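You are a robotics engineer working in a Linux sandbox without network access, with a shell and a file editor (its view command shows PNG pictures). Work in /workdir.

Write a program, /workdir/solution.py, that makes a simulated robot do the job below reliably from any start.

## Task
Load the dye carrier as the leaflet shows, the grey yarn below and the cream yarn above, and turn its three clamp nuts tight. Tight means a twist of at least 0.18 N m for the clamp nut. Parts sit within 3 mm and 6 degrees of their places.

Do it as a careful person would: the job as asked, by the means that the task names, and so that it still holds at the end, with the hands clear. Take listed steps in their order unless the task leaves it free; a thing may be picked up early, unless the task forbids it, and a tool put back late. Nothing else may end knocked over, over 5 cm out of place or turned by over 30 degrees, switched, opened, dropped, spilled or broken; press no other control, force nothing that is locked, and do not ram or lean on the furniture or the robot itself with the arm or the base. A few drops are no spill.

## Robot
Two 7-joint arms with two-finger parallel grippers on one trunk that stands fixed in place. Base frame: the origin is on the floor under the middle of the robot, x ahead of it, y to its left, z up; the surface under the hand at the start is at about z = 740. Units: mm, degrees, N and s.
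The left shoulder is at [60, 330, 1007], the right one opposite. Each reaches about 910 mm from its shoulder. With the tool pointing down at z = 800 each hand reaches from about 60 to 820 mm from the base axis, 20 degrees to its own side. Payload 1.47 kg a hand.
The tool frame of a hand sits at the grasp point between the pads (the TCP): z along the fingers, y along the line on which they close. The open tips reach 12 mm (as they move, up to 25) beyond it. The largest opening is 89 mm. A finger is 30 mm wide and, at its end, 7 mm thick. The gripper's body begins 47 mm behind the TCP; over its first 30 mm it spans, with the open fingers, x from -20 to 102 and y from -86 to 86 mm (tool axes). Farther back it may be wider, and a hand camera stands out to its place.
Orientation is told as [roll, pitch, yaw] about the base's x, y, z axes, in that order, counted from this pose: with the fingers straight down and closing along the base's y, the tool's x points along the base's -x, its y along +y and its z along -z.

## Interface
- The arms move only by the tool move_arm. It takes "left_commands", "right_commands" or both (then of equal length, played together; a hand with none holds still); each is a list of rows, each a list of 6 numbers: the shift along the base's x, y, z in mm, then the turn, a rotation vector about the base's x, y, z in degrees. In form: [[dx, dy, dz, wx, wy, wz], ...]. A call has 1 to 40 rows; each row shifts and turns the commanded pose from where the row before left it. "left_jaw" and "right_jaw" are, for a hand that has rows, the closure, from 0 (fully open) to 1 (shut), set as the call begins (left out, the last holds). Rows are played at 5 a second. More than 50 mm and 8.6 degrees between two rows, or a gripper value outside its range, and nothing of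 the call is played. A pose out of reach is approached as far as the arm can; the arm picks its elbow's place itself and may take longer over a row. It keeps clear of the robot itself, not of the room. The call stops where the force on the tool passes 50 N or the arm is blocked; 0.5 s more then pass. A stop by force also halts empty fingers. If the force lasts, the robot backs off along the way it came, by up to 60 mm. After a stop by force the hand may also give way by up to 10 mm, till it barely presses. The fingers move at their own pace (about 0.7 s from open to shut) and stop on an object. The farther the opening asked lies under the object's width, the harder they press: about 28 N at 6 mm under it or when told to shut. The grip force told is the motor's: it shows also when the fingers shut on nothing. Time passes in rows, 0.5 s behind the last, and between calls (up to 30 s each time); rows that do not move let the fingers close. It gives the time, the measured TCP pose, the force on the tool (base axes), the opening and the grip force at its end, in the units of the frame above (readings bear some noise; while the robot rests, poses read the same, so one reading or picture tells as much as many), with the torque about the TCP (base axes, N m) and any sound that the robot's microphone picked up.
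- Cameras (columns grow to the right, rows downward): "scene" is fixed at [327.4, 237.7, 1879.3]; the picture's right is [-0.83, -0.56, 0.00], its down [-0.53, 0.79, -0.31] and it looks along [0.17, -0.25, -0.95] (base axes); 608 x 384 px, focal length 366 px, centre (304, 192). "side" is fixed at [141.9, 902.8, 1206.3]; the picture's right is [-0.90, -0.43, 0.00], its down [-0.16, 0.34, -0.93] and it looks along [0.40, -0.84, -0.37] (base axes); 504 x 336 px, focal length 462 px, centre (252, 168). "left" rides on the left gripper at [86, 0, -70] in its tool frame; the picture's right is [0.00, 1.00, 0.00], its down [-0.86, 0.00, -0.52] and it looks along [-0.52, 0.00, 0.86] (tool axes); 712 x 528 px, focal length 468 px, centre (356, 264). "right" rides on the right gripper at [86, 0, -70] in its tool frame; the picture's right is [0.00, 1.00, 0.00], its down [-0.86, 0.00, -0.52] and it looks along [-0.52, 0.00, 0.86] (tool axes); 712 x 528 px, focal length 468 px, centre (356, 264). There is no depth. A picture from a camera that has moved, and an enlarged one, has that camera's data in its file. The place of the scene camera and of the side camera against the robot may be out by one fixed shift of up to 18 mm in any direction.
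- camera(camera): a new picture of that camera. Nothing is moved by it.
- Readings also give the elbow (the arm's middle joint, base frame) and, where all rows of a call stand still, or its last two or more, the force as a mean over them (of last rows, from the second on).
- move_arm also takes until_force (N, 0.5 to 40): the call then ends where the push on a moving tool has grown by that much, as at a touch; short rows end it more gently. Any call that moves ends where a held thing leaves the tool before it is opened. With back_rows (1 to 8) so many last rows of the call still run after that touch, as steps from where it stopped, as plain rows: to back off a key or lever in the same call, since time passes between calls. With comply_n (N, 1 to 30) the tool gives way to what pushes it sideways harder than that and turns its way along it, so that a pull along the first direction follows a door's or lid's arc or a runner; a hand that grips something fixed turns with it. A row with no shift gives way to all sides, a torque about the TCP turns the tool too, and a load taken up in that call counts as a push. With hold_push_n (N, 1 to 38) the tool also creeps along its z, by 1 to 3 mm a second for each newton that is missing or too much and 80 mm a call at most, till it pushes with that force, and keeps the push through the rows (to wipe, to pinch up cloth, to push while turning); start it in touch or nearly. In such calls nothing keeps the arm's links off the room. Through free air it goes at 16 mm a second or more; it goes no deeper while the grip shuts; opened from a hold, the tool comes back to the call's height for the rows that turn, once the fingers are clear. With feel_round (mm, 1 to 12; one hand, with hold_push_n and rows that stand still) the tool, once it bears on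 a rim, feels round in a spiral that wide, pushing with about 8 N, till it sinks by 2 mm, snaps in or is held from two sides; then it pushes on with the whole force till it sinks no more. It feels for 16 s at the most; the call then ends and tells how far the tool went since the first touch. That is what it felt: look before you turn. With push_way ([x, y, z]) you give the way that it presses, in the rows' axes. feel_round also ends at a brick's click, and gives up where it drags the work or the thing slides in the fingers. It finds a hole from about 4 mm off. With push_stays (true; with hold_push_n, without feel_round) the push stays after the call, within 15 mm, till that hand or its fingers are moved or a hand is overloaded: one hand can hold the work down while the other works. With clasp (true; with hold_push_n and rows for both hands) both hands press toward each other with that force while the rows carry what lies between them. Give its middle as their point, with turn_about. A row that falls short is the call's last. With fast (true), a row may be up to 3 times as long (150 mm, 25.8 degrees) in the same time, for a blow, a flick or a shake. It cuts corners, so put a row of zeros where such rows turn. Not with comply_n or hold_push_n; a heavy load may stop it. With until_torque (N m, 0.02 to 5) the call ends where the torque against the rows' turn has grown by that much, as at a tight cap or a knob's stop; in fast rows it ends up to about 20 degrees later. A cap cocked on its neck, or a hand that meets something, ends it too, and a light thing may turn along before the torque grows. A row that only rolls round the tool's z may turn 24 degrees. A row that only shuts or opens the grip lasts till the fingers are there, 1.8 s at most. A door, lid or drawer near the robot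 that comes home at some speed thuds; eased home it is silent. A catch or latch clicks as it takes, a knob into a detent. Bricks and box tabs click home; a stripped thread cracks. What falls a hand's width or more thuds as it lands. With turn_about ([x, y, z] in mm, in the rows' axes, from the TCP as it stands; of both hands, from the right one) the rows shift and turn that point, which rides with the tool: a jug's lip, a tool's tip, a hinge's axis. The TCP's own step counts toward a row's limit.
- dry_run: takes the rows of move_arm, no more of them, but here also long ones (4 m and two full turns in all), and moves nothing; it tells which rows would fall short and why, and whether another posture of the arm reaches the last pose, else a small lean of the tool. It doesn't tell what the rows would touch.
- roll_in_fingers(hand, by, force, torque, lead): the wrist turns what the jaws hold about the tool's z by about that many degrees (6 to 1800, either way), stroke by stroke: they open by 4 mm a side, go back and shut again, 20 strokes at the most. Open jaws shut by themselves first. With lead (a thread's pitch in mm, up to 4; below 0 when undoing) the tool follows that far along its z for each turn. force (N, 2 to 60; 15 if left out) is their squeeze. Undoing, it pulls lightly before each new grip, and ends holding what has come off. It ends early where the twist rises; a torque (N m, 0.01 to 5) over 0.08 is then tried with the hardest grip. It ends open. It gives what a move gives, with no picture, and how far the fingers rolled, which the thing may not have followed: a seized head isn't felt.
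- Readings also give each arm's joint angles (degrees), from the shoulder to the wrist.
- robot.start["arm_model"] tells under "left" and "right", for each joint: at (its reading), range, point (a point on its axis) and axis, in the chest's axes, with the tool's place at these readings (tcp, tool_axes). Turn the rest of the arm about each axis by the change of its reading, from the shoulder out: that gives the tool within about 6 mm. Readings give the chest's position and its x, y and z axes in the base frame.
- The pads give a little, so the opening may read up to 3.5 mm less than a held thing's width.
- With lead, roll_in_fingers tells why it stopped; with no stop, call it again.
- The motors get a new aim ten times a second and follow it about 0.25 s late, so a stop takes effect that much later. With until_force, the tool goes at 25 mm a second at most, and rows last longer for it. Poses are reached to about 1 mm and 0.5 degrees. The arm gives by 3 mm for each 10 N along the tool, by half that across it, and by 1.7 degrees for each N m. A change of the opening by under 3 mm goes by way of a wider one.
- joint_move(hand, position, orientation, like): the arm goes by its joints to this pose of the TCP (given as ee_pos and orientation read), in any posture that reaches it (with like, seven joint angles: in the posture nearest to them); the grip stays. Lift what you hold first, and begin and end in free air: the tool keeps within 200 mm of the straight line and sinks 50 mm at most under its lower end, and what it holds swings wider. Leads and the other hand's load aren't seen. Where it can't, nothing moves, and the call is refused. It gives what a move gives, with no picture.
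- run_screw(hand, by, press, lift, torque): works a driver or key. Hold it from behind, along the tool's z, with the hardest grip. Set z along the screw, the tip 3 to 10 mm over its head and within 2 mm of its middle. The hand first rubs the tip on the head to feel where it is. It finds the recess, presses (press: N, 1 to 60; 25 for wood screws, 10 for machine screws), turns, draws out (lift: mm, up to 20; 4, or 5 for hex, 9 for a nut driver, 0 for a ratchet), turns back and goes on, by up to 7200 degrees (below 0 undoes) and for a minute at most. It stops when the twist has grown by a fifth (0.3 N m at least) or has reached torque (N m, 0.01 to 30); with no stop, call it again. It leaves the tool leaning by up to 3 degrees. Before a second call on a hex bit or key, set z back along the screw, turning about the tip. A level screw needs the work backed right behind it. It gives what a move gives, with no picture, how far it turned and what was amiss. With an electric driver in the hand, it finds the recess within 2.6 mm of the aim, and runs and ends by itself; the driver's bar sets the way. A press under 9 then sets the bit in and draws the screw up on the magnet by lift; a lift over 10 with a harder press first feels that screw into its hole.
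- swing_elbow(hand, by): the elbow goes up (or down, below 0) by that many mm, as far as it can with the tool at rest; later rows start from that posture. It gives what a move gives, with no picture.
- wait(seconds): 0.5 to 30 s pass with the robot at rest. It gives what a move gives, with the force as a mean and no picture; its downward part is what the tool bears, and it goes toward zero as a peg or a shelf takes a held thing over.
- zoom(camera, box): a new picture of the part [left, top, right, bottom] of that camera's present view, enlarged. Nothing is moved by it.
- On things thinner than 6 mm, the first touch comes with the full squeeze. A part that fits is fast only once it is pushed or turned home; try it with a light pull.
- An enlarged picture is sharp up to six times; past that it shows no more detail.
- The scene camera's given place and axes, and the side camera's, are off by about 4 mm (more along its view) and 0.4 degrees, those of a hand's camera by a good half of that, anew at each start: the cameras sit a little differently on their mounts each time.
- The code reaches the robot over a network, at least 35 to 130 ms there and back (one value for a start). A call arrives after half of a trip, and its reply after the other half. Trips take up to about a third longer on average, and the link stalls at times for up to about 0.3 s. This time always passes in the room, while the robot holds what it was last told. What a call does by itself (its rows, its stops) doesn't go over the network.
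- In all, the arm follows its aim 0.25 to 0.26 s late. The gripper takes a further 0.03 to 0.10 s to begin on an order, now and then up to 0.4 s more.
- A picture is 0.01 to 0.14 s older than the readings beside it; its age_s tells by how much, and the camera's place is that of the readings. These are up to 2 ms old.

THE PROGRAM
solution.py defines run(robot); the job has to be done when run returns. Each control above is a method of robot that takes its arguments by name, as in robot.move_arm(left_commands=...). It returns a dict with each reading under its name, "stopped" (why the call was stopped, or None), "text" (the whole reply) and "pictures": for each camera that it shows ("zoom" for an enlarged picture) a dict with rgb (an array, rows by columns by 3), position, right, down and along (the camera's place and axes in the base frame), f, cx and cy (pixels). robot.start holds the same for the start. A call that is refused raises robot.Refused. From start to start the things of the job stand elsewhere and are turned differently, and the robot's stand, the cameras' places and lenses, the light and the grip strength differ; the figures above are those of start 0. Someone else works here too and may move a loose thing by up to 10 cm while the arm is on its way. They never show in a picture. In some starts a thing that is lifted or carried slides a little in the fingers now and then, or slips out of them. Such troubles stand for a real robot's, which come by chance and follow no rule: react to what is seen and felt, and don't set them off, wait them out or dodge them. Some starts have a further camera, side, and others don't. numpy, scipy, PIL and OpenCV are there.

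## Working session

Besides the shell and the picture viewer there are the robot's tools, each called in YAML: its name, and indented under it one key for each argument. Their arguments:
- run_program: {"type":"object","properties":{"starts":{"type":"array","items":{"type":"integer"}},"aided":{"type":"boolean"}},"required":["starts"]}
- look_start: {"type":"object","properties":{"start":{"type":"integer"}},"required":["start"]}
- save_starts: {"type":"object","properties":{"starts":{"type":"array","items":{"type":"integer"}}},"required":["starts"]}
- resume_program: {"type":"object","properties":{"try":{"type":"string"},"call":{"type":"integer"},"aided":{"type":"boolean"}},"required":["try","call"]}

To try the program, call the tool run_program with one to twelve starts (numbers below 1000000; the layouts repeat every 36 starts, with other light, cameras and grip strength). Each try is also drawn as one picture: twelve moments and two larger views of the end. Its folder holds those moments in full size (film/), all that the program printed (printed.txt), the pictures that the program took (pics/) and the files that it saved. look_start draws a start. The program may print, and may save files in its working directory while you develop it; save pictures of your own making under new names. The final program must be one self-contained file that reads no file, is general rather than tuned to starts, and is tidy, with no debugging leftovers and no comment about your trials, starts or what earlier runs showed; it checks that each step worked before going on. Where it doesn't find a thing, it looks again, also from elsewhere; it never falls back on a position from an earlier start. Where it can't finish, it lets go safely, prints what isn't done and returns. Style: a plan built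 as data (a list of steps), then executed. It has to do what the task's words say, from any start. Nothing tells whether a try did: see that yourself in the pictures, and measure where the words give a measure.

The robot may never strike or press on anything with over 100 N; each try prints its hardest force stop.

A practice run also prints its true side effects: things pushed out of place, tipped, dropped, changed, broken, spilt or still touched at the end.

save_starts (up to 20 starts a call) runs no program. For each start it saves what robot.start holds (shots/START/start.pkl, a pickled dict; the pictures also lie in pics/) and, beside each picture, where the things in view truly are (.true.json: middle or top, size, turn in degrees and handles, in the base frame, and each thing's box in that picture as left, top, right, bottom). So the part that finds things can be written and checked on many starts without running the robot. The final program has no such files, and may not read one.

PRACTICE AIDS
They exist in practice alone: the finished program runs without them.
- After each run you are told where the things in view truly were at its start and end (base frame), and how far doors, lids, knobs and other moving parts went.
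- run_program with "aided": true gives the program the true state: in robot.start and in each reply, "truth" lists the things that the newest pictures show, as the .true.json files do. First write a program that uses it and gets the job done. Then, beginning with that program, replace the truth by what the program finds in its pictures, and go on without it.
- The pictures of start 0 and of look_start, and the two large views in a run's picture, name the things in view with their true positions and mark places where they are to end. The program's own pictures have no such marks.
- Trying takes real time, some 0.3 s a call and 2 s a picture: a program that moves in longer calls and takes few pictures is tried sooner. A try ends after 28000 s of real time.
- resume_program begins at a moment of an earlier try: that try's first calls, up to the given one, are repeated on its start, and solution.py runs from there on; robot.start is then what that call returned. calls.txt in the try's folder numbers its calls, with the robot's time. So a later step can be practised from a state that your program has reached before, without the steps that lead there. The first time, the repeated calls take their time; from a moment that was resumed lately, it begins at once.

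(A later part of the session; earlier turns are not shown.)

```bash
cd /workdir && wc -l src/*.py && cat build.sh && cat src/a_head.py && cat src/g_job.py
```

```text
  281 src/a_head.py
   77 src/b_view.py
  110 src/c_fit.py
  254 src/d_find.py
  322 src/e_hand.py
  160 src/f_plan.py
  402 src/g_job.py
 1606 total
#!/bin/sh
# build.sh [extra.py]: solution.py from the sources, optionally with a trial's own run()
cd /workdir; cat src/*.py $1 > solution.py; python3 -m py_compile solution.py
"""Load the dye carrier: steel seats, grey yarn, red spacers, cream yarn, then three clamp nuts turned tight.

Units are mm, degrees, N and N m; places are in the robot's base frame.
"""
from copy import copy
from dataclasses import dataclass, field, replace
from itertools import permutations, product
from typing import NamedTuple

import cv2
import numpy as np
from scipy.ndimage import gaussian_filter1d
from scipy.spatial.transform import Rotation


# ---------------------------------------------------------------- the things and the job

@dataclass(frozen=True)
class Kind:
    """A sort of ring-shaped part."""
    name: str
    height: float
    radius: float           # of the wall that the fingers hold
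    eye: float              # radius of the plainest circle round the bore, as seen from afar
    circles: tuple          # radius, and depth below the top, of the edges round its top face
    bite: float             # how far the fingertips go below the top face
    look: tuple             # least and most redness, yellowness, brightness and roughness of its top face
    flange: float = 0.0     # radius of a washer under the wall
    grain: float = 0.35     # size of surface detail that is not an edge


SEAT = Kind('steel seat', 13, 17.9, 7.2, ((17.9, 0.9), (17, 0), (8, 0), (6.5, 1.5)), 11,
            ((-0.1, 0.1), (-0.25, 0.1), (-0.45, 2), (0, 0.06)))
GREY = Kind('grey yarn package', 42, 26.4, 9.8, ((25.2, 0), (10, 0), (8.2, 0), (6.6, 1.4)), 20,
            ((-0.1, 0.07), (-0.15, 0.05), (-0.9, 0.25), (0.02, 1)), grain=0.65)
SPACER = Kind('red spacer', 9, 23.8, 7.0, ((23.8, 0), (8, 0), (6.5, 1.5)), 8,
              ((0.35, 2), (0.35, 2), (-1, 0.5), (0, 0.06)))
CREAM = replace(GREY, name='cream yarn package', look=((0, 0.2), (0.06, 0.35), (-0.25, 1.2), (0.02, 1)))
NUT = Kind('clamp nut', 21, 15.35, 5.6, ((15.35, 0), (6.3, 0), (5.35, 1)), 15,
           ((-0.1, 0.1), (-0.2, 0.06), (-1.5, -0.15), (0, 0.04)), flange=20.7)
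LAYERS = (SEAT, GREY, SPACER, CREAM, NUT)       # the leaflet's order, from the bottom up

TABLE = 740.0                   # height of the table top
REGION = (220, 1020, -760, 820)  # x and y limits of the search
MAT = 9.0                       # thickness of a mat
FLANGE = 3.0                    # thickness of the nut's washer
PLATE = (125.0, 42.5, 24.0)     # half length, half width and height of the carrier's base
FILLET = 3.0                    # radius of its rounded edges
SPINDLES = (-85.0, 0.0, 85.0)   # along the base
SHANK = 6.0                     # radius of a spindle
THREAD = 10.0                   # length of its threaded end
TIP = 138.0                     # spindle tips over the table
LEAFLET = (212.0, 315.0, 20.0)   # half its width, the length of its face and how far that leans back
UP = np.array([0.0, 0.0, 1.0])


class Trouble(Exception):
    """A step did not work out; it may be tried again."""


# ---------------------------------------------------------------- geometry

def unit(v):
    return v / np.maximum(np.linalg.norm(v, axis=-1, keepdims=True), 1e-9)


def cross(a, b):
    return np.array([a[1] * b[2] - a[2] * b[1], a[2] * b[0] - a[0] * b[2], a[0] * b[1] - a[1] * b[0]])


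def turn(vector):
    """Rotation matrix of a rotation vector in degrees."""
    return cv2.Rodrigues(np.radians(vector, dtype=float))[0]


def turn_between(a, b):
    """Rotation vector that takes orientation a to orientation b."""
    return Rotation.from_matrix(b @ a.T).as_rotvec(degrees=True)


def angle_between(a, b):
    return np.degrees(np.arccos(np.clip(a @ b, -1, 1)))


def upright_to(axis):
    """The shortest rotation that takes the vertical to an axis."""
    return turn(unit(cross(UP, axis)) * angle_between(UP, axis))


def heading(degrees):
    return np.array([np.cos(np.radians(degrees)), np.sin(np.radians(degrees)), 0.0])


RING = np.array([heading(a) for a in range(0, 360, 10)])


def apart(a, b):
    """Distance as seen from above."""
    return np.hypot(a[..., 0] - b[..., 0], a[..., 1] - b[..., 1])


def grid(box, step, z):
    """Points of a level grid over (x0, x1, y0, y1); rows follow x and columns y."""
    x, y = np.meshgrid(np.arange(box[0], box[1], step), np.arange(box[2], box[3], step), indexing='ij')
    return np.stack([x, y, np.full(x.shape, float(z))], -1)


def tip_reach(gap):
    """How far the fingertips stand beyond the TCP at an opening."""
    return np.interp(gap, [0, 27, 36, 45, 53, 63, 71, 89], [24.8, 25, 24.4, 23.5, 22.4, 20.6, 18.4, 12.2])


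class Drum(NamedTuple):
    """A solid cylinder; `circles` are the edges round its top face, if they are more than a plain rim."""
    foot: np.ndarray
    axis: np.ndarray
    radius: float
    height: float
    circles: tuple = ()

    def outline(self, lens):
        """Points and tangents of its rims and of its two sides as seen from a lens."""
        u = unit(cross(self.axis, lens - self.foot + 1e-6))
        v = cross(self.axis, u)
        top = self.foot + self.height * self.axis
        circles = self.circles or ((self.radius, 0),)
        face = [radius for radius, depth in circles if not depth]
        bevel = self.radius - max(face)
        points, tangents = [], []
        for radius, depth in (*circles, (self.radius, self.height - bevel)):
            a = np.linspace(0, 2 * np.pi, int(24 + radius), endpoint=False)[:, None]
            ring = top - depth * self.axis + radius * (np.cos(a) * u + np.sin(a) * v)
            seen = np.ones(len(a), bool)
            if 0 < depth < self.height / 2:     # the lower edge of a chamfer is drawn where it appears on the top
                ring += (lens - ring) * depth / ((lens - ring) @ self.axis)[:, None]
                out = np.linalg.norm(ring - top, axis=1)
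                seen = (out < min(face)) | (out > max(face))
            points.append(ring[seen])
            tangents.append((np.cos(a) * v - np.sin(a) * u)[seen])
        along = np.arange(2, self.height - 1, 3.0)[:, None] * self.axis
        s = min(self.radius / max(abs((lens - self.foot) @ v), 1e-6), 1.0)
        for side in (-1, 1):
            points.append(self.foot + along + self.radius * (side * np.sqrt(1 - s * s) * u - s * v))
            tangents.append(np.broadcast_to(self.axis, along.shape))
        return np.vstack(points), np.vstack(tangents)

    def distance(self, points):
        h = (points - self.foot) @ self.axis
        r = np.linalg.norm(points - self.foot - h[..., None] * self.axis, axis=-1)
        return outside(np.stack([r - self.radius, abs(h - self.height / 2) - self.height / 2], -1))

    def hides(self, points, lens):
        """Which points lie behind or inside it."""
        start, way = points - self.foot, lens - points
        h, dh = start @ self.axis, way @ self.axis + 1e-9
        p, dp = start - h[..., None] * self.axis, way - dh[..., None] * self.axis
        t0, t1 = (0.2 - h) / dh, (self.height - 0.2 - h) / dh
        first, last = np.maximum(np.minimum(t0, t1), 0), np.minimum(np.maximum(t0, t1), 1)
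        t = np.clip(-(p * dp).sum(-1) / ((dp * dp).sum(-1) + 1e-9), first, last)
        return (first < last) & (np.linalg.norm(p + t[..., None] * dp, axis=-1) < self.radius - 0.1)


class Box(NamedTuple):
    """A solid box: its middle, its axes as columns and half its size."""
    middle: np.ndarray
    axes: np.ndarray
    half: np.ndarray

    def distance(self, points):
        return outside(abs((points - self.middle) @ self.axes) - self.half)


def outside(excess):
    """Signed distance from a solid, given how far a point is beyond each of its faces."""
    return np.linalg.norm(np.maximum(excess, 0), axis=-1) + np.minimum(excess.max(-1), 0)


def box_hides(low, high, points, lens):
    """Which points lie behind an axis-parallel box."""
    way = lens - points + 1e-9
    a, b = (np.array(low) - points) / way, (np.array(high) - points) / way
    return np.maximum(np.minimum(a, b).max(-1), 0) < np.minimum(np.maximum(a, b).min(-1), 1)


class Body:
    """Something made of drums, whose outline can be laid on a picture."""

    def outline(self, lens):
        return [np.vstack(a) for a in zip(*(drum.outline(lens) for drum in self.drums()))]

    def hides(self, points, lens):
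        return np.any([drum.hides(points, lens) for drum in self.drums()], axis=0)


@dataclass(eq=False)
class Part(Body):
    """One part: the middle of its top face and its axis."""
    kind: Kind
    top: np.ndarray
    axis: np.ndarray = field(default_factory=lambda: UP)

    @property
    def foot(self):
        return self.top - self.kind.height * self.axis

    @property
    def middle(self):
        return (self.top + self.foot) / 2

    @property
    def tilt(self):
        return round(angle_between(self.axis, UP), 1)

    @property
    def pivot(self):
        return self.top

    @property
    def grain(self):
        return self.kind.grain

    def drums(self):
        k = self.kind
        if not k.flange:
            return [Drum(self.foot, self.axis, k.radius, k.height, k.circles)]
        return [Drum(self.foot, self.axis, k.flange, FLANGE),
                Drum(self.foot + FLANGE * self.axis, self.axis, k.radius, k.height - FLANGE, k.circles)]

    def moved(self, shift, rotation=(0, 0, 0)):
        return replace(self, top=self.top + shift, axis=turn(rotation) @ self.axis)


@dataclass(eq=False)
class Carrier(Body):
    """The dye carrier: the middle of its underside, the heading of its long side and how many parts each spindle has."""
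    pivot: np.ndarray
    yaw: float
    loads: list = field(default_factory=lambda: [0, 0, 0])
    grain = 0.35

    @property
    def axes(self):
        return turn([0, 0, self.yaw])

    def on_spindle(self, spindle, height):
        return self.pivot + SPINDLES[spindle] * heading(self.yaw) + height * UP

    def tip(self, spindle):
        return self.on_spindle(spindle, TIP)

    def seated(self, spindle, layer):
        """The part of a layer where it belongs."""
        return Part(LAYERS[layer], self.on_spindle(spindle, PLATE[2] + sum(k.height for k in LAYERS[:layer + 1])))

    def drums(self):
        drums = []
        for spindle, load in enumerate(self.loads):
            drums += [Drum(self.on_spindle(spindle, PLATE[2]), UP, SHANK, TIP - THREAD - PLATE[2]),
                      Drum(self.on_spindle(spindle, TIP - THREAD), UP, SHANK - 1, THREAD - 0.5)]
            drums += [drum for layer in range(load) for drum in self.seated(spindle, layer).drums()]
        return drums

    def outline(self, lens):
        lines = [super().outline(lens)]
        for across, side, rise in product((0, 1), (-1, 1), (-1, 1)):
            out, along = side * self.axes[:, across], self.axes[:, 1 - across]
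            points = (self.pivot + (PLATE[across] - FILLET) * out + (PLATE[2] / 2 + rise * (PLATE[2] / 2 - FILLET)) * UP
                      + np.arange(6 - PLATE[1 - across], PLATE[1 - across] - 5, 4)[:, None] * along)
            normal = unit(cross(along, points[0] - lens))
            normal *= np.sign(normal @ out)
            if normal[2] * rise > 0:
                lines.append((points + FILLET * normal, np.broadcast_to(along, points.shape)))
        return [np.vstack(a) for a in zip(*lines)]

    def hides(self, points, lens):
        size = np.array(PLATE) - FILLET / 2
        return super().hides(points, lens) | box_hides(size * [-1, -1, 0] + FILLET / 2 * UP, size,
                                                       (points - self.pivot) @ self.axes, (lens - self.pivot) @ self.axes)

    def moved(self, shift, rotation=(0, 0, 0)):
        return replace(self, pivot=self.pivot + shift, yaw=self.yaw + rotation[2])


# ---------------------------------------------------------------- the skills

PITCH = 1.5         # of the thread
SNUG = 0.14         # twist that ends the quick strokes on a nut
ENOUGH = 0.22       # least twist that is taken for tight, with a margin over the 0.18 asked for
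TIGHT = 0.29        # twist at which a nut is left, unless the fingers slip first
SURVEY = (          # where the left camera looks, its facing, lean and distance; the right one mirrors it
    ((470, 420), 0, 15, 420), ((760, 420), 0, 25, 400), ((760, 100), -30, 25, 400), ((450, 70), -100, 15, 400),
    ((480, 520), -90, 0, 420), ((680, 480), -125, 0, 420), ((600, 230), 95, 0, 400))


class Job:
    """The two hands, what they know of the table, and the steps that they can do."""

    def __init__(self, robot):
        self.bench = Bench()
        self.hands = [Hand(robot, side, self.bench) for side in ('left', 'right')]
        self.active = None
        self.lost_at = None         # where a part was last missed
        self.offered = False        # whether the present step has brought a part over its spindle
        self.screwing = False       # whether what the hand holds is a nut on its thread
        self.carrier_moved = False
        self.troubles = 0           # since a step last got done

    def use(self, hand):
        """Park the other hand before this one works."""
        if self.active not in (None, hand):
            self.active.travel(self.active.rest)
        self.active = hand
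        return hand

    # looking

    def survey_views(self, hand, shift=0):
        views = []
        for (x, y), facing, lean, distance in SURVEY:
            target = np.array([x + shift, hand.sign * y + 40, TABLE])
            self.use(hand).travel(hand.drawn_in(looking(target, hand.sign * facing, lean, distance)), OPENING)
            views.append(hand.look())
        return views

    def survey(self):
        """Find the carrier and all parts, calibrating the hand cameras on them."""
        self.use(self.hands[1]).travel(self.hands[1].rest)
        views = []
        for hand in self.hands:
            views += self.survey_views(hand)
            hand.tint[:] = np.median([view.table_tint() for view in views[-len(SURVEY):]], axis=0)
        self.bench.calibrate(views, [hand.mount for hand in self.hands])
        if np.percentile(support(self.bench.carrier, views) or 0, 50) < 0.5:
            raise Trouble('the carrier was not found')

    def views_round(self, hand, point):
        """Pictures of a place on the table from several sides."""
        views = []
        for twist, lean in ((0, 20), (-70, 5), (70, 5)):
            pose = looking(np.r_[point[:2], TABLE], hand.azimuth(point) + twist, lean, 390)
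            pose = hand.aloft(pose)
            if hand.reaches(pose) and hand.clearance([pose], OPENING)[0] > 15:
                self.use(hand).travel(pose, None if hand.held else OPENING)
                views.append(hand.look())
        return views

    def nearer_hand(self, point):
        return min(self.hands, key=lambda hand: apart(hand.shoulder, point))
< truncated lines 361-382 >
..., 1.5), [*self.bench.parts, *hiding])
        if trust < 0.5:
            self.carrier_moved = True
            raise Trouble('the carrier is not where it was')
        self.bench.carrier = carrier

    def check_load(self, hand):
        """Look whether the part still sits in the fingers as it did. Returns the picture."""
        hand.check_grip()
        view, held = hand.look(), hand.held
        close = [view.from_tool()]
        same = fitted(held, close, GRIPPED, (1.5, 1))
        slid = same
        if same.trust < 0.78:
            starts = product((-6, 0, 6), (0, 7), (0, -14, 14, -30, 30))
            fits = [fitted(held.moved(np.array([x, 0, z]), (0, pitch, 0)), close, SLIDING, (4, 2, 1)) for x, z, pitch in starts]
            slid = max(fits, key=lambda found: found.trust - angle_between(found.body.axis, held.axis) / 400)
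        trust, hand.held = slid if slid.trust > max(same.trust + 0.1, 0.6) else same
        if trust < 0.5:
            raise Trouble(f'the {held.kind.name} is not seen in the fingers')
        if angle_between(hand.held.axis, held.axis) > 4 or np.linalg.norm(hand.held.top - held.top) > 4:
            raise Trouble(f'the {held.kind.name} has slid in the fingers')
        view.held = hand.load
        return view

    def on_spindle(self, views, kind, spindle, rises=(0,)):
        """The part of a kind that the pictures show on a spindle, about so far over its place; or None."""
        carrier = self.bench.carrier
        seated = carrier.seated(spindle, LAYERS.index(kind))
        trust, part = likeliest(fitted(seated.moved(rise * UP), views, THREADED, (3, 1.5), [carrier]) for rise in rises)
        return part if trust > 0.55 and looks_right(part, views, loose=False) else None

    def is_seated(self, views, kind, spindle):
        part = self.on_spindle(views, kind, spindle)
        return part is not None and abs(part.top[2] - self.bench.carrier.seated(spindle, LAYERS.index(kind)).top[2]) < 4

    def spindle_views(self, spindle):
        """Pictures of a spindle from two sides, in which the carrier has been found again."""
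        tip = self.bench.carrier.tip(spindle)
        hand, views = self.use(self.nearer_hand(tip)), []
        for twist in (-50, 50):
            pose = posed(tip + 70 * UP, hand.azimuth(tip) + twist)
            hand.travel(hand.drawn_in(pose), OPENING)
            views.append(hand.look())
        self.check_carrier(views)
        return views

    # handling

    def pick(self, grasp):
        hand, part, bench = self.use(grasp.hand), grasp.part, self.bench
        width = 2 * part.kind.radius
        bench.tried.append((part.top, grasp.facing))
        hand.travel(hand.aloft(hover(holding(grasp.held, part, grasp.facing))), OPENING)
        views = [hand.look()]
        bench.update(views)
        for closer in (True, False):
            self.lost_at = part.top
            if not (part := bench.confirm(part, views)):
                raise Trouble(f'a {grasp.part.kind.name} is not where it was')
            pose = holding(grasp.held, part, grasp.facing)
            lift = hand.floor_lift([pose], width)[0]
            if grasp_room(hand, part, [pose])[0] < 0.5 or lift > max(3, 0.45 * part.kind.bite) and not closer:
                raise Trouble(f'there is no room for the fingers beside a {part.kind.name}')
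            if closer:
                if hand.feel_to(hover(pose), 8):
                    raise Trouble('the hand met something on its way down')
                views.append(hand.look())
        pose = pose.raised(lift)
        above = pose.raised(part.kind.bite + 5)
        hand.grip(width + SLACK)
        if hand.feel_to(above, 8):
            raise Trouble('the hand met something on its way down')
        hand.settle(above, 0.8)
        if not hand.feel_to(hand.aim.shifted(pose.tcp - above.tcp), 5):
            hand.settle(pose, 0.8)
        elif np.linalg.norm(hand.pose.tcp - pose.tcp) > 3:
            raise Trouble(f'the fingers met something beside a {part.kind.name}')
        held = hand.pose.inside(part)
        hand.take(held.moved(np.array([0, -held.middle[1], 0])))
        del bench.trust[part]
        hand.move(hand.line(hand.aim, hover(pose), 12))

    def put_down(self, hand, spot):
        """Set the load on a free, level place."""
        if not (down := best_grasp(hand, spot, hand.held)):
            raise Trouble('the place for putting down cannot be reached')
        pose = holding(hand.held, spot, down.facing)
        hand.travel(hand.aloft(pose))
        if not hand.feel_to(pose.shifted(-8 * UP), 4) or hand.pose.tcp[2] > pose.tcp[2] + 20:
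            raise Trouble('the part did not come down on the table')
        self.bench.trust[spot] = 0.8
        hand.let_go()

    def put_aside(self, hand):
        """Set the load on the nearest place that will do."""
        spots = sorted(free_spots(self.bench, hand.held.kind), key=lambda spot: apart(spot.top, hand.aim.tcp))
        spot = next((spot for spot in spots if (down := best_grasp(hand, spot, hand.held)) and down.cost < 8), None)
        if not spot:
            raise Trouble('there is no free place on the table')
        self.put_down(hand, spot)

    def fetch(self, kind, spindle):
        """Get a part into a hand that can take it to the spindle."""
        spindles = [s for s, load in enumerate(self.bench.carrier.loads) if load <= LAYERS.index(kind) and s >= spindle]
        self.search(kind)
        if not (parts := self.bench.loose(kind)):
            raise Trouble(f'no {kind.name} is seen')
        if not (grasp := direct_grasp(self.hands, parts, spindles)):
            if not (way := relay(self.hands, parts, spindle)):
                raise Trouble(f'no {kind.name} can be reached')
            first, spot = way
            self.pick(first)
            first.hand.rise()
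            self.check_load(first.hand)
            self.put_down(first.hand, spot)
            grasp = direct_grasp(self.hands, [spot], [spindle])
        self.pick(grasp)
        return grasp.hand

    def bring_over(self, hand, spindle):
        """Bring the load just over a spindle's tip. Returns how far the hand can follow it down."""
        bench = self.bench
        if not (placing := best_placing(hand, hand.held, spindle)):
            self.put_aside(hand)
            raise Trouble('the spindle cannot be reached with this grip')
        _, facing, depth = placing
        hand.travel(hand.drawn_in(peek_pose(hand.held, bench.carrier, spindle, facing)))
        views = [self.check_load(hand)]
        self.check_carrier(views)
        self.offered = True
        pose = over_tip(hand.held, bench.carrier, spindle, facing, 15)
        hand.move(hand.line(hand.aim, pose, 12) + [pose])
        views.append(self.check_load(hand))
        self.check_carrier(views)
        pose = over_tip(hand.held, bench.carrier, spindle, facing, 6)
        hand.move(hand.line(hand.aim, pose, 5) + [pose])
        hand.settle(pose, 0.35)
        return depth

    def slide_down(self, hand, spindle, depth):
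        """Lower the load along a spindle, feeling for the way where it catches on the tip."""
        def sunk():
            return self.bench.carrier.tip(spindle)[2] - hand.load.foot[2]

        for _ in range(3):
            if sunk() < depth - 5 and hand.feel_to(hand.aim.shifted((sunk() - depth) * UP), 9, comply_n=2) and sunk() < 20:
                hand.feel_round(5)
        if sunk() < 20:
            raise Trouble(f'the {hand.held.kind.name} does not go on the spindle')

    def stroke(self, hand, spindle):
        """Turn the nut in the fingers clockwise as far as the hand can. Returns how far it went, and if the twist rose."""
        start, sweep = turning_arc(hand, hand.held, spindle)
        nut, facing = hand.aim.carry(hand.held), hand.aim.facing
        left = sweep - ((start - facing + 30) % 360 - 30)
        angles = np.linspace(0, left, int(abs(left) / 8) + 2)[1:]
        stopped = hand.play([holding(hand.held, nut.moved(-PITCH * a / 360 * UP), facing - a) for a in angles],
                            until_torque=SNUG)
        hand.check_grip()
        return (facing - hand.aim.facing + 10) % 360 - 10, bool(stopped)

    def regrip(self, hand, spindle, top):
        """Open the fingers round a nut whose top is at a height, go back to where a stroke begins and close them."""
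        held, hand.held = hand.held, None
        hand.grip(2 * NUT.radius + SLACK)
        start, _ = turning_arc(hand, held, spindle)
        nut = Part(NUT, np.r_[self.bench.carrier.tip(spindle)[:2], top])
        back = (start - hand.aim.facing + 30) % 360 - 30
        poses = [holding(held, nut, start - a) for a in np.linspace(back, 0, int(abs(back) / 8) + 2)[1:]]
        hand.move(poses + poses[-1:])
        hand.settle(poses[-1], 0.6)
        hand.take(held)

    def pull_tight(self, hand):
        """Turn the nut on in small steps, never back, till it bears the twist. True if it does."""
        nut, facing, twists = hand.aim.carry(hand.held), hand.aim.facing, []
        for angle in range(3, 58, 3):
            hand.move([holding(hand.held, nut, facing - angle)])
            twists.append(hand.twist_on(nut.top))
            if len(twists) > 2 and np.mean(twists[-3:]) > TIGHT:
                return True
        return np.mean(twists[-5:]) > ENOUGH

    def recover(self):
        """After trouble: see whether the hand still has its load, take it up out of the way and look."""
        hand = self.active
        if hand.held:
            hand.grip(0)
            if not hand.has_load():
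                hand.held, self.lost_at = None, hand.pose.tcp
        if not hand.held or self.screwing:
            hand.held, self.screwing = None, False
            hand.grip(min(max(hand.gap + 10, 45), OPENING))
        hand.rise(10)
        if self.carrier_moved:
            self.find_carrier()
        elif hand.held and self.troubles % 3 == 0:
            self.put_aside(hand)
        elif self.bench.carrier and not hand.held:
            hand.grip(OPENING)
            self.bench.update([hand.look()])

    # the steps

    def load(self, kind, spindle):
        """Put a seat, a package or a spacer on a spindle."""
        if self.active.held or not (self.offered and self.is_seated(self.spindle_views(spindle), kind, spindle)):
            hand = self.active if self.active.held else self.fetch(kind, spindle)
            self.slide_down(hand, spindle, self.bring_over(hand, spindle))
            hand.let_go()
            if not self.is_seated([hand.look()], kind, spindle):
                raise Trouble(f'the {kind.name} is not seen on its spindle')
        self.bench.carrier.loads[spindle] += 1
        self.offered = False

    def start_nut(self, spindle):
        """Put a nut on a spindle and turn it till its thread holds."""
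        if self.active.held or not (self.offered and self.on_spindle(self.spindle_views(spindle), NUT, spindle, (0, 4, 8))):
            hand = self.active if self.active.held else self.fetch(NUT, spindle)
            self.bring_over(hand, spindle)
            hand.feel_to(hand.aim.shifted(-12 * UP), 4)
            hand.feel_round(4)
            top, turned = hand.load.top[2], 0
            self.screwing = True
            while (turned := turned + self.stroke(hand, spindle)[0] + 5) < 400:
                self.regrip(hand, spindle, top - PITCH * turned / 360)
            hand.let_go()
            self.screwing = False
            if not self.on_spindle([hand.look()], NUT, spindle, (0, 4, 8)):
                raise Trouble('the clamp nut is not seen on its spindle')
        self.offered = False

    def tighten(self, spindle):
        """Run a nut down and turn it tight."""
        bench = self.bench
        hand, held = nut_grip(self.hands, spindle)
        start, _ = turning_arc(hand, held, spindle)
        seated = bench.carrier.seated(spindle, LAYERS.index(NUT))
        self.use(hand).travel(hand.aloft(holding(held, seated.moved(30 * UP), start)), 2 * NUT.radius + SLACK)
        views = [hand.look()]
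        self.check_carrier(views, [seated.moved(4 * UP)])
        if not (nut := self.on_spindle(views, NUT, spindle, (0, 4, 8))):
            self.offered = True
            self.start_nut(spindle)
            raise Trouble('the clamp nut was not seen on its spindle')
        top = max(nut.top[2], seated.top[2])
        pose = holding(held, Part(NUT, np.r_[bench.carrier.tip(spindle)[:2], top]), start)
        if hand.feel_to(pose, 6):
            raise Trouble('the fingers met something beside a clamp nut')
        hand.settle(pose, 0.6)
        hand.take(held)
        self.screwing, total = True, 0
        while total < 2600:
            turned, snug = self.stroke(hand, spindle)
            top, total = max(top - PITCH * turned / 360, seated.top[2]), total + max(turned, 100)
            self.regrip(hand, spindle, top)
            if snug and self.pull_tight(hand):
                break
        else:
            raise Trouble('the clamp nut does not get tight')
        hand.let_go()
        self.screwing = False
        if not self.is_seated([hand.look()], NUT, spindle):
            raise Trouble('the clamp nut has not come down on the yarn')
        bench.carrier.loads[spindle] = len(LAYERS)

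    def withdraw(self):
        """Put down what is still held and take the hands away."""
        if self.active.held:
            self.put_aside(self.active)
        self.active.travel(self.active.rest, OPENING)


# ---------------------------------------------------------------- the plan

class Step(NamedTuple):
    what: str
    skill: object
    arguments: tuple = ()


PLAN = [Step('find the carrier and the parts', Job.survey),
        *(Step(f'put a {kind.name} on spindle {spindle + 1}', Job.load, (kind, spindle))
          for kind in (SEAT, GREY, SPACER, CREAM) for spindle in range(len(SPINDLES))),
        *(step for spindle in range(len(SPINDLES)) for step in (
            Step(f'put a clamp nut on spindle {spindle + 1}', Job.start_nut, (spindle,)),
            Step(f'turn the nut on spindle {spindle + 1} tight', Job.tighten, (spindle,))))]
LEAVE = Step('take the hands away', Job.withdraw)
TRIES = 9


def attempt(job, step, refused):
    """Do a step, recovering from trouble and trying again. True if it got done."""
    for _ in range(TRIES):
        try:
            if job.troubles:
                job.recover()
            step.skill(job, *step.arguments)
            job.troubles = 0
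            return True
        except (Trouble, refused) as trouble:
            job.troubles += 1
            print(f'Trouble with "{step.what}": {str(trouble)[:90]}')
    return False


def run(robot):
    job, to_do = Job(robot), list(PLAN)
    while to_do and attempt(job, to_do[0], robot.Refused):
        to_do.pop(0)
    if not attempt(job, LEAVE, robot.Refused):
        to_do.append(LEAVE)
    print('Not done: ' + '; '.join(step.what for step in to_do) if to_do else 'Done.')
```

```bash
cd /workdir && sed -n 66,108p src/g_job.py && cat src/f_plan.py
```

```text
    def nearer_hand(self, point):
        return min(self.hands, key=lambda hand: apart(hand.shoulder, point))

    def search(self, kind):
        """Look again, near where a part was missed and then everywhere, till all of a kind are known."""
        bench = self.bench
        if self.lost_at is not None and len(bench.loose(kind)) < bench.missing(kind):
            bench.update(self.views_round(self.nearer_hand(self.lost_at), self.lost_at))
        for shift, hand in product((-40, 50), sorted(self.hands, key=lambda hand: hand is not self.active)):
            if len(bench.loose(kind)) < bench.missing(kind):
                bench.update(self.survey_views(hand, shift))

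    def find_carrier(self):
        bench = self.bench
        views = self.views_round(self.active, bench.carrier.pivot)
        if not views:
            raise Trouble('the carrier cannot be looked at')
        bench.carrier = find_plate(views, bench.carrier)
        self.check_carrier(views)
        bench.update(views)
        self.carrier_moved = False

    def check_carrier(self, views, hiding=()):
        trust, carrier = fitted(self.bench.carrier, views, STANDING, (5, 2.5, 1.5), [*self.bench.parts, *hiding])
        if trust < 0.5:
            self.carrier_moved = True
            raise Trouble('the carrier is not where it was')
        self.bench.carrier = carrier

    def check_load(self, hand):
        """Look whether the part still sits in the fingers as it did. Returns the picture."""
        hand.check_grip()
        view, held = hand.look(), hand.held
        close = [view.from_tool()]
        same = fitted(held, close, GRIPPED, (1.5, 1))
        slid = same
        if same.trust < 0.78:
            starts = product((-6, 0, 6), (0, 7), (0, -14, 14, -30, 30))
            fits = [fitted(held.moved(np.array([x, 0, z]), (0, pitch, 0)), close, SLIDING, (4, 2, 1)) for x, z, pitch in starts]
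            slid = max(fits, key=lambda found: found.trust - angle_between(found.body.axis, held.axis) / 400)
        trust, hand.held = slid if slid.trust > max(same.trust + 0.1, 0.6) else same
        if trust < 0.5:
            raise Trouble(f'the {held.kind.name} is not seen in the fingers')


# ---------------------------------------------------------------- choosing hands, grips and ways

LEANS = (0, 8, 16, 24, 32, 40)      # of the tool against a part's axis; leaning adds reach
HOVER = TABLE + 98                  # height of the TCP for the last look at a part
PEEK = 45.0                         # step aside from which the camera sees a spindle past the load


class Grasp(NamedTuple):
    cost: float
    hand: Hand
    part: Part
    held: Part      # the part in the tool frame
    facing: float


def in_fingers(kind, lean):
    """Where a part sits in the tool frame when the lowest corner of the pads has its bite on it."""
    axis = np.array([np.sin(np.radians(lean)), 0, -np.cos(np.radians(lean))])
    tip = tip_reach(2 * kind.radius)
    crossing = np.array([-0.3 * min(lean, 20), 0, tip])
    corner = np.array([-11.5, 0, tip - 3.5]) - 3.5 * axis
    return Part(kind, crossing + axis * (kind.bite + (corner - crossing) @ axis), axis)


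def hover(pose):
    return pose.raised(max((HOVER - pose.tcp[2]) / pose.exit[2], 30))


def strain(hand, pose):
    """A cost for being near the end of the arm's reach or twist, or under the other arm."""
    return (max(hand.stretch(pose) - 610, 0) + max(-hand.sign * pose.tcp[1] - 220, 0)) / 12 + (hand.twist(pose) / 130) ** 4


def grasp_room(hand, part, poses):
    """The least room beside a part for open fingers that come down to each of the poses."""
    gap = 2 * part.kind.radius + SLACK
    return np.min([hand.clearance([pose.raised(rise) for pose in poses], gap, part)
                   for rise in (0, 25, 60, 110)], axis=0)


def best_grasp(hand, part, held):
    """The best way to have the hand round a part on the table with a given hold on it, or None."""
    poses = {facing: holding(held, part, facing) for facing in range(0, 360, 12)}
    poses = {facing: pose for facing, pose in poses.items() if hand.reaches(pose) and hand.reaches(hover(pose))}
    if not poses:
        return None
    rooms = grasp_room(hand, part, list(poses.values()))
    lifts = np.transpose([hand.floor_lift(list(poses.values()), 2 * part.kind.radius, margin) for margin in (0, 3, 7)])
    tried = [facing for place, facing in hand.bench.tried if apart(place, part.top) < 15]
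    grasps = []
    for (facing, pose), room, lift in zip(poses.items(), rooms, lifts):
        if room > 2 and lift[0] < part.kind.bite - 3:
            repeats = sum(abs(wrapped(2 * (facing - before))) < 50 for before in tried)
            cost = 40 / min(room, 20) + lift[0] ** 2 / 3 + lift.mean() + 12 * repeats + strain(hand, pose)
            grasps.append(Grasp(cost, hand, part, held.moved(-lift[0] * held.axis), facing))
    return min(grasps, key=lambda grasp: grasp.cost, default=None)


def over_tip(held, carrier, spindle, facing, height):
    """The pose that has the underside of the load so far over a spindle's tip."""
    return holding(held, Part(held.kind, carrier.tip(spindle) + (height + held.kind.height) * UP), facing)


def peek_pose(held, carrier, spindle, facing):
    return over_tip(held, carrier, spindle, facing, ALOFT - TABLE - TIP).shifted(-PEEK * heading(facing))


def turning_arc(hand, held, spindle):
    """The facing at which a stroke on a nut begins and how far it can go clockwise."""
    carrier = hand.bench.carrier
    facings = hand.azimuth(carrier.tip(spindle)) + np.arange(140, -141, -8)
    low, high = ([over_tip(held, carrier, spindle, facing, height) for facing in facings] for height in (-8, 6))
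    free = hand.clearance(low, 2 * NUT.radius + SLACK) > 2
    best, start = (0, 0), None
    for facing, is_free, a, b in zip(facings, free, low, high):
        start = (facing if start is None else start) if is_free and hand.reaches(a) and hand.reaches(b) else None
        if start is not None and start - facing > best[1]:
            best = (start, start - facing)
    return best


def best_placing(hand, held, spindle):
    """Cost, facing and depth below the tip for putting a held part on a spindle, or None."""
    carrier, kind = hand.bench.carrier, held.kind

    def reachable(facing):
        return hand.reaches(over_tip(held, carrier, spindle, facing, 15)) and \
            hand.stretch(peek_pose(held, carrier, spindle, facing)) < STRETCH[1] + 15

    if kind is NUT:
        start, sweep = turning_arc(hand, held, spindle)
        facing = next((f for f in np.arange(start, start - sweep + 55, -8) if reachable(f)), None)
        return None if facing is None else (800 / sweep, facing, 0.0)
    full = carrier.tip(spindle)[2] - carrier.seated(spindle, LAYERS.index(kind)).foot[2]
    depths = np.r_[np.arange(0, full - 3, 3), full - 1.5]
    options = []
    for facing in filter(reachable, range(0, 360, 15)):
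        poses = [over_tip(held, carrier, spindle, facing, -depth) for depth in depths]
        count = np.logical_and.accumulate(hand.clearance(poses, 2 * kind.radius + SLACK) > 2.5).sum()
        if count and depths[count - 1] > 30:
            options.append(((full - depths[count - 1]) / 8 + strain(hand, poses[0]), facing, depths[count - 1]))
    return min(options, default=None)


def direct_grasp(hands, parts, spindles):
    """The grasp with which one hand takes a part to the first of the spindles, leaving the others their best parts.

    None if that part has to be put down nearer first."""
    best = {}
    for hand, lean in product(hands, LEANS):
        held = in_fingers(parts[0].kind, lean)
        grasps = [grasp for part in parts if (grasp := best_grasp(hand, part, held))]
        placings = {spindle: best_placing(hand, held, spindle) for spindle in spindles if grasps}
        for grasp, spindle in product(grasps, spindles):
            cost = grasp.cost + placings[spindle][0] + lean / 4 if placings[spindle] else np.inf
            if cost < (best[grasp.part, spindle].cost if (grasp.part, spindle) in best else np.inf):
                best[grasp.part, spindle] = grasp._replace(cost=cost)
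    order = min(permutations(parts), key=lambda order: sum(
        best[pair].cost if pair in best else 40 + (pair[1] == spindles[0]) for pair in zip(order, spindles)))
    return best.get((order[0], spindles[0]))


def free_spots(bench, kind):
    """Parts of a kind as they would stand on level, free places of the table."""
    known = np.array([bench.carrier.pivot] + [mat.middle for mat in bench.mats])
    points = grid((known[:, 0].min() - 110, 760, -420, 560), 22, TABLE + MAT).reshape(-1, 3)
    floors = bench.floor(points[:, None] + (kind.radius + 18) * RING[::3])
    rooms = np.min([solid.distance(points) for solid in bench.solids()], axis=0) - kind.radius
    return [Part(kind, np.r_[point[:2], floor[0] + kind.height])
            for point, floor, room in zip(points, floors, rooms) if not np.ptp(floor) and room > 30]


def relay(hands, parts, spindle):
    """A grasp of one of the parts and a place to put it from which a hand can take it on to a spindle, or None."""
    kind = parts[0].kind
    spots = free_spots(hands[0].bench, kind)
    grasps = [grasp._replace(cost=grasp.cost + lean / 4) for hand, part, lean in product(hands, parts, LEANS)
              if (grasp := best_grasp(hand, part, in_fingers(kind, lean)))]
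    tip = hands[0].bench.carrier.tip(spindle)
    taker = min(hands, key=lambda hand: apart(hand.shoulder, tip))
    for grasp in sorted(grasps, key=lambda grasp: grasp.cost)[:4]:
        def awkwardness(spot):
            return sum(max(abs(apart(hand.shoulder, spot.top) - 540), 110) for hand in (grasp.hand, taker)) \
                + apart(spot.top, tip) / 10
        for spot in sorted(spots, key=awkwardness)[:30:2]:
            if (down := best_grasp(grasp.hand, spot, grasp.held)) and down.cost < 8 \
                    and (onward := direct_grasp(hands, [spot], [spindle])) and onward.cost < 25:
                return grasp, spot
    return None


def nut_grip(hands, spindle):
    """The hand and the hold that give long strokes on a spindle's nut."""
    def merit(hand, lean):
        return min(turning_arc(hand, in_fingers(NUT, lean), spindle)[1], 200) - 5 * lean

    hand, lean = max(product(hands, LEANS), key=lambda option: merit(*option))
    return hand, in_fingers(NUT, lean)
```

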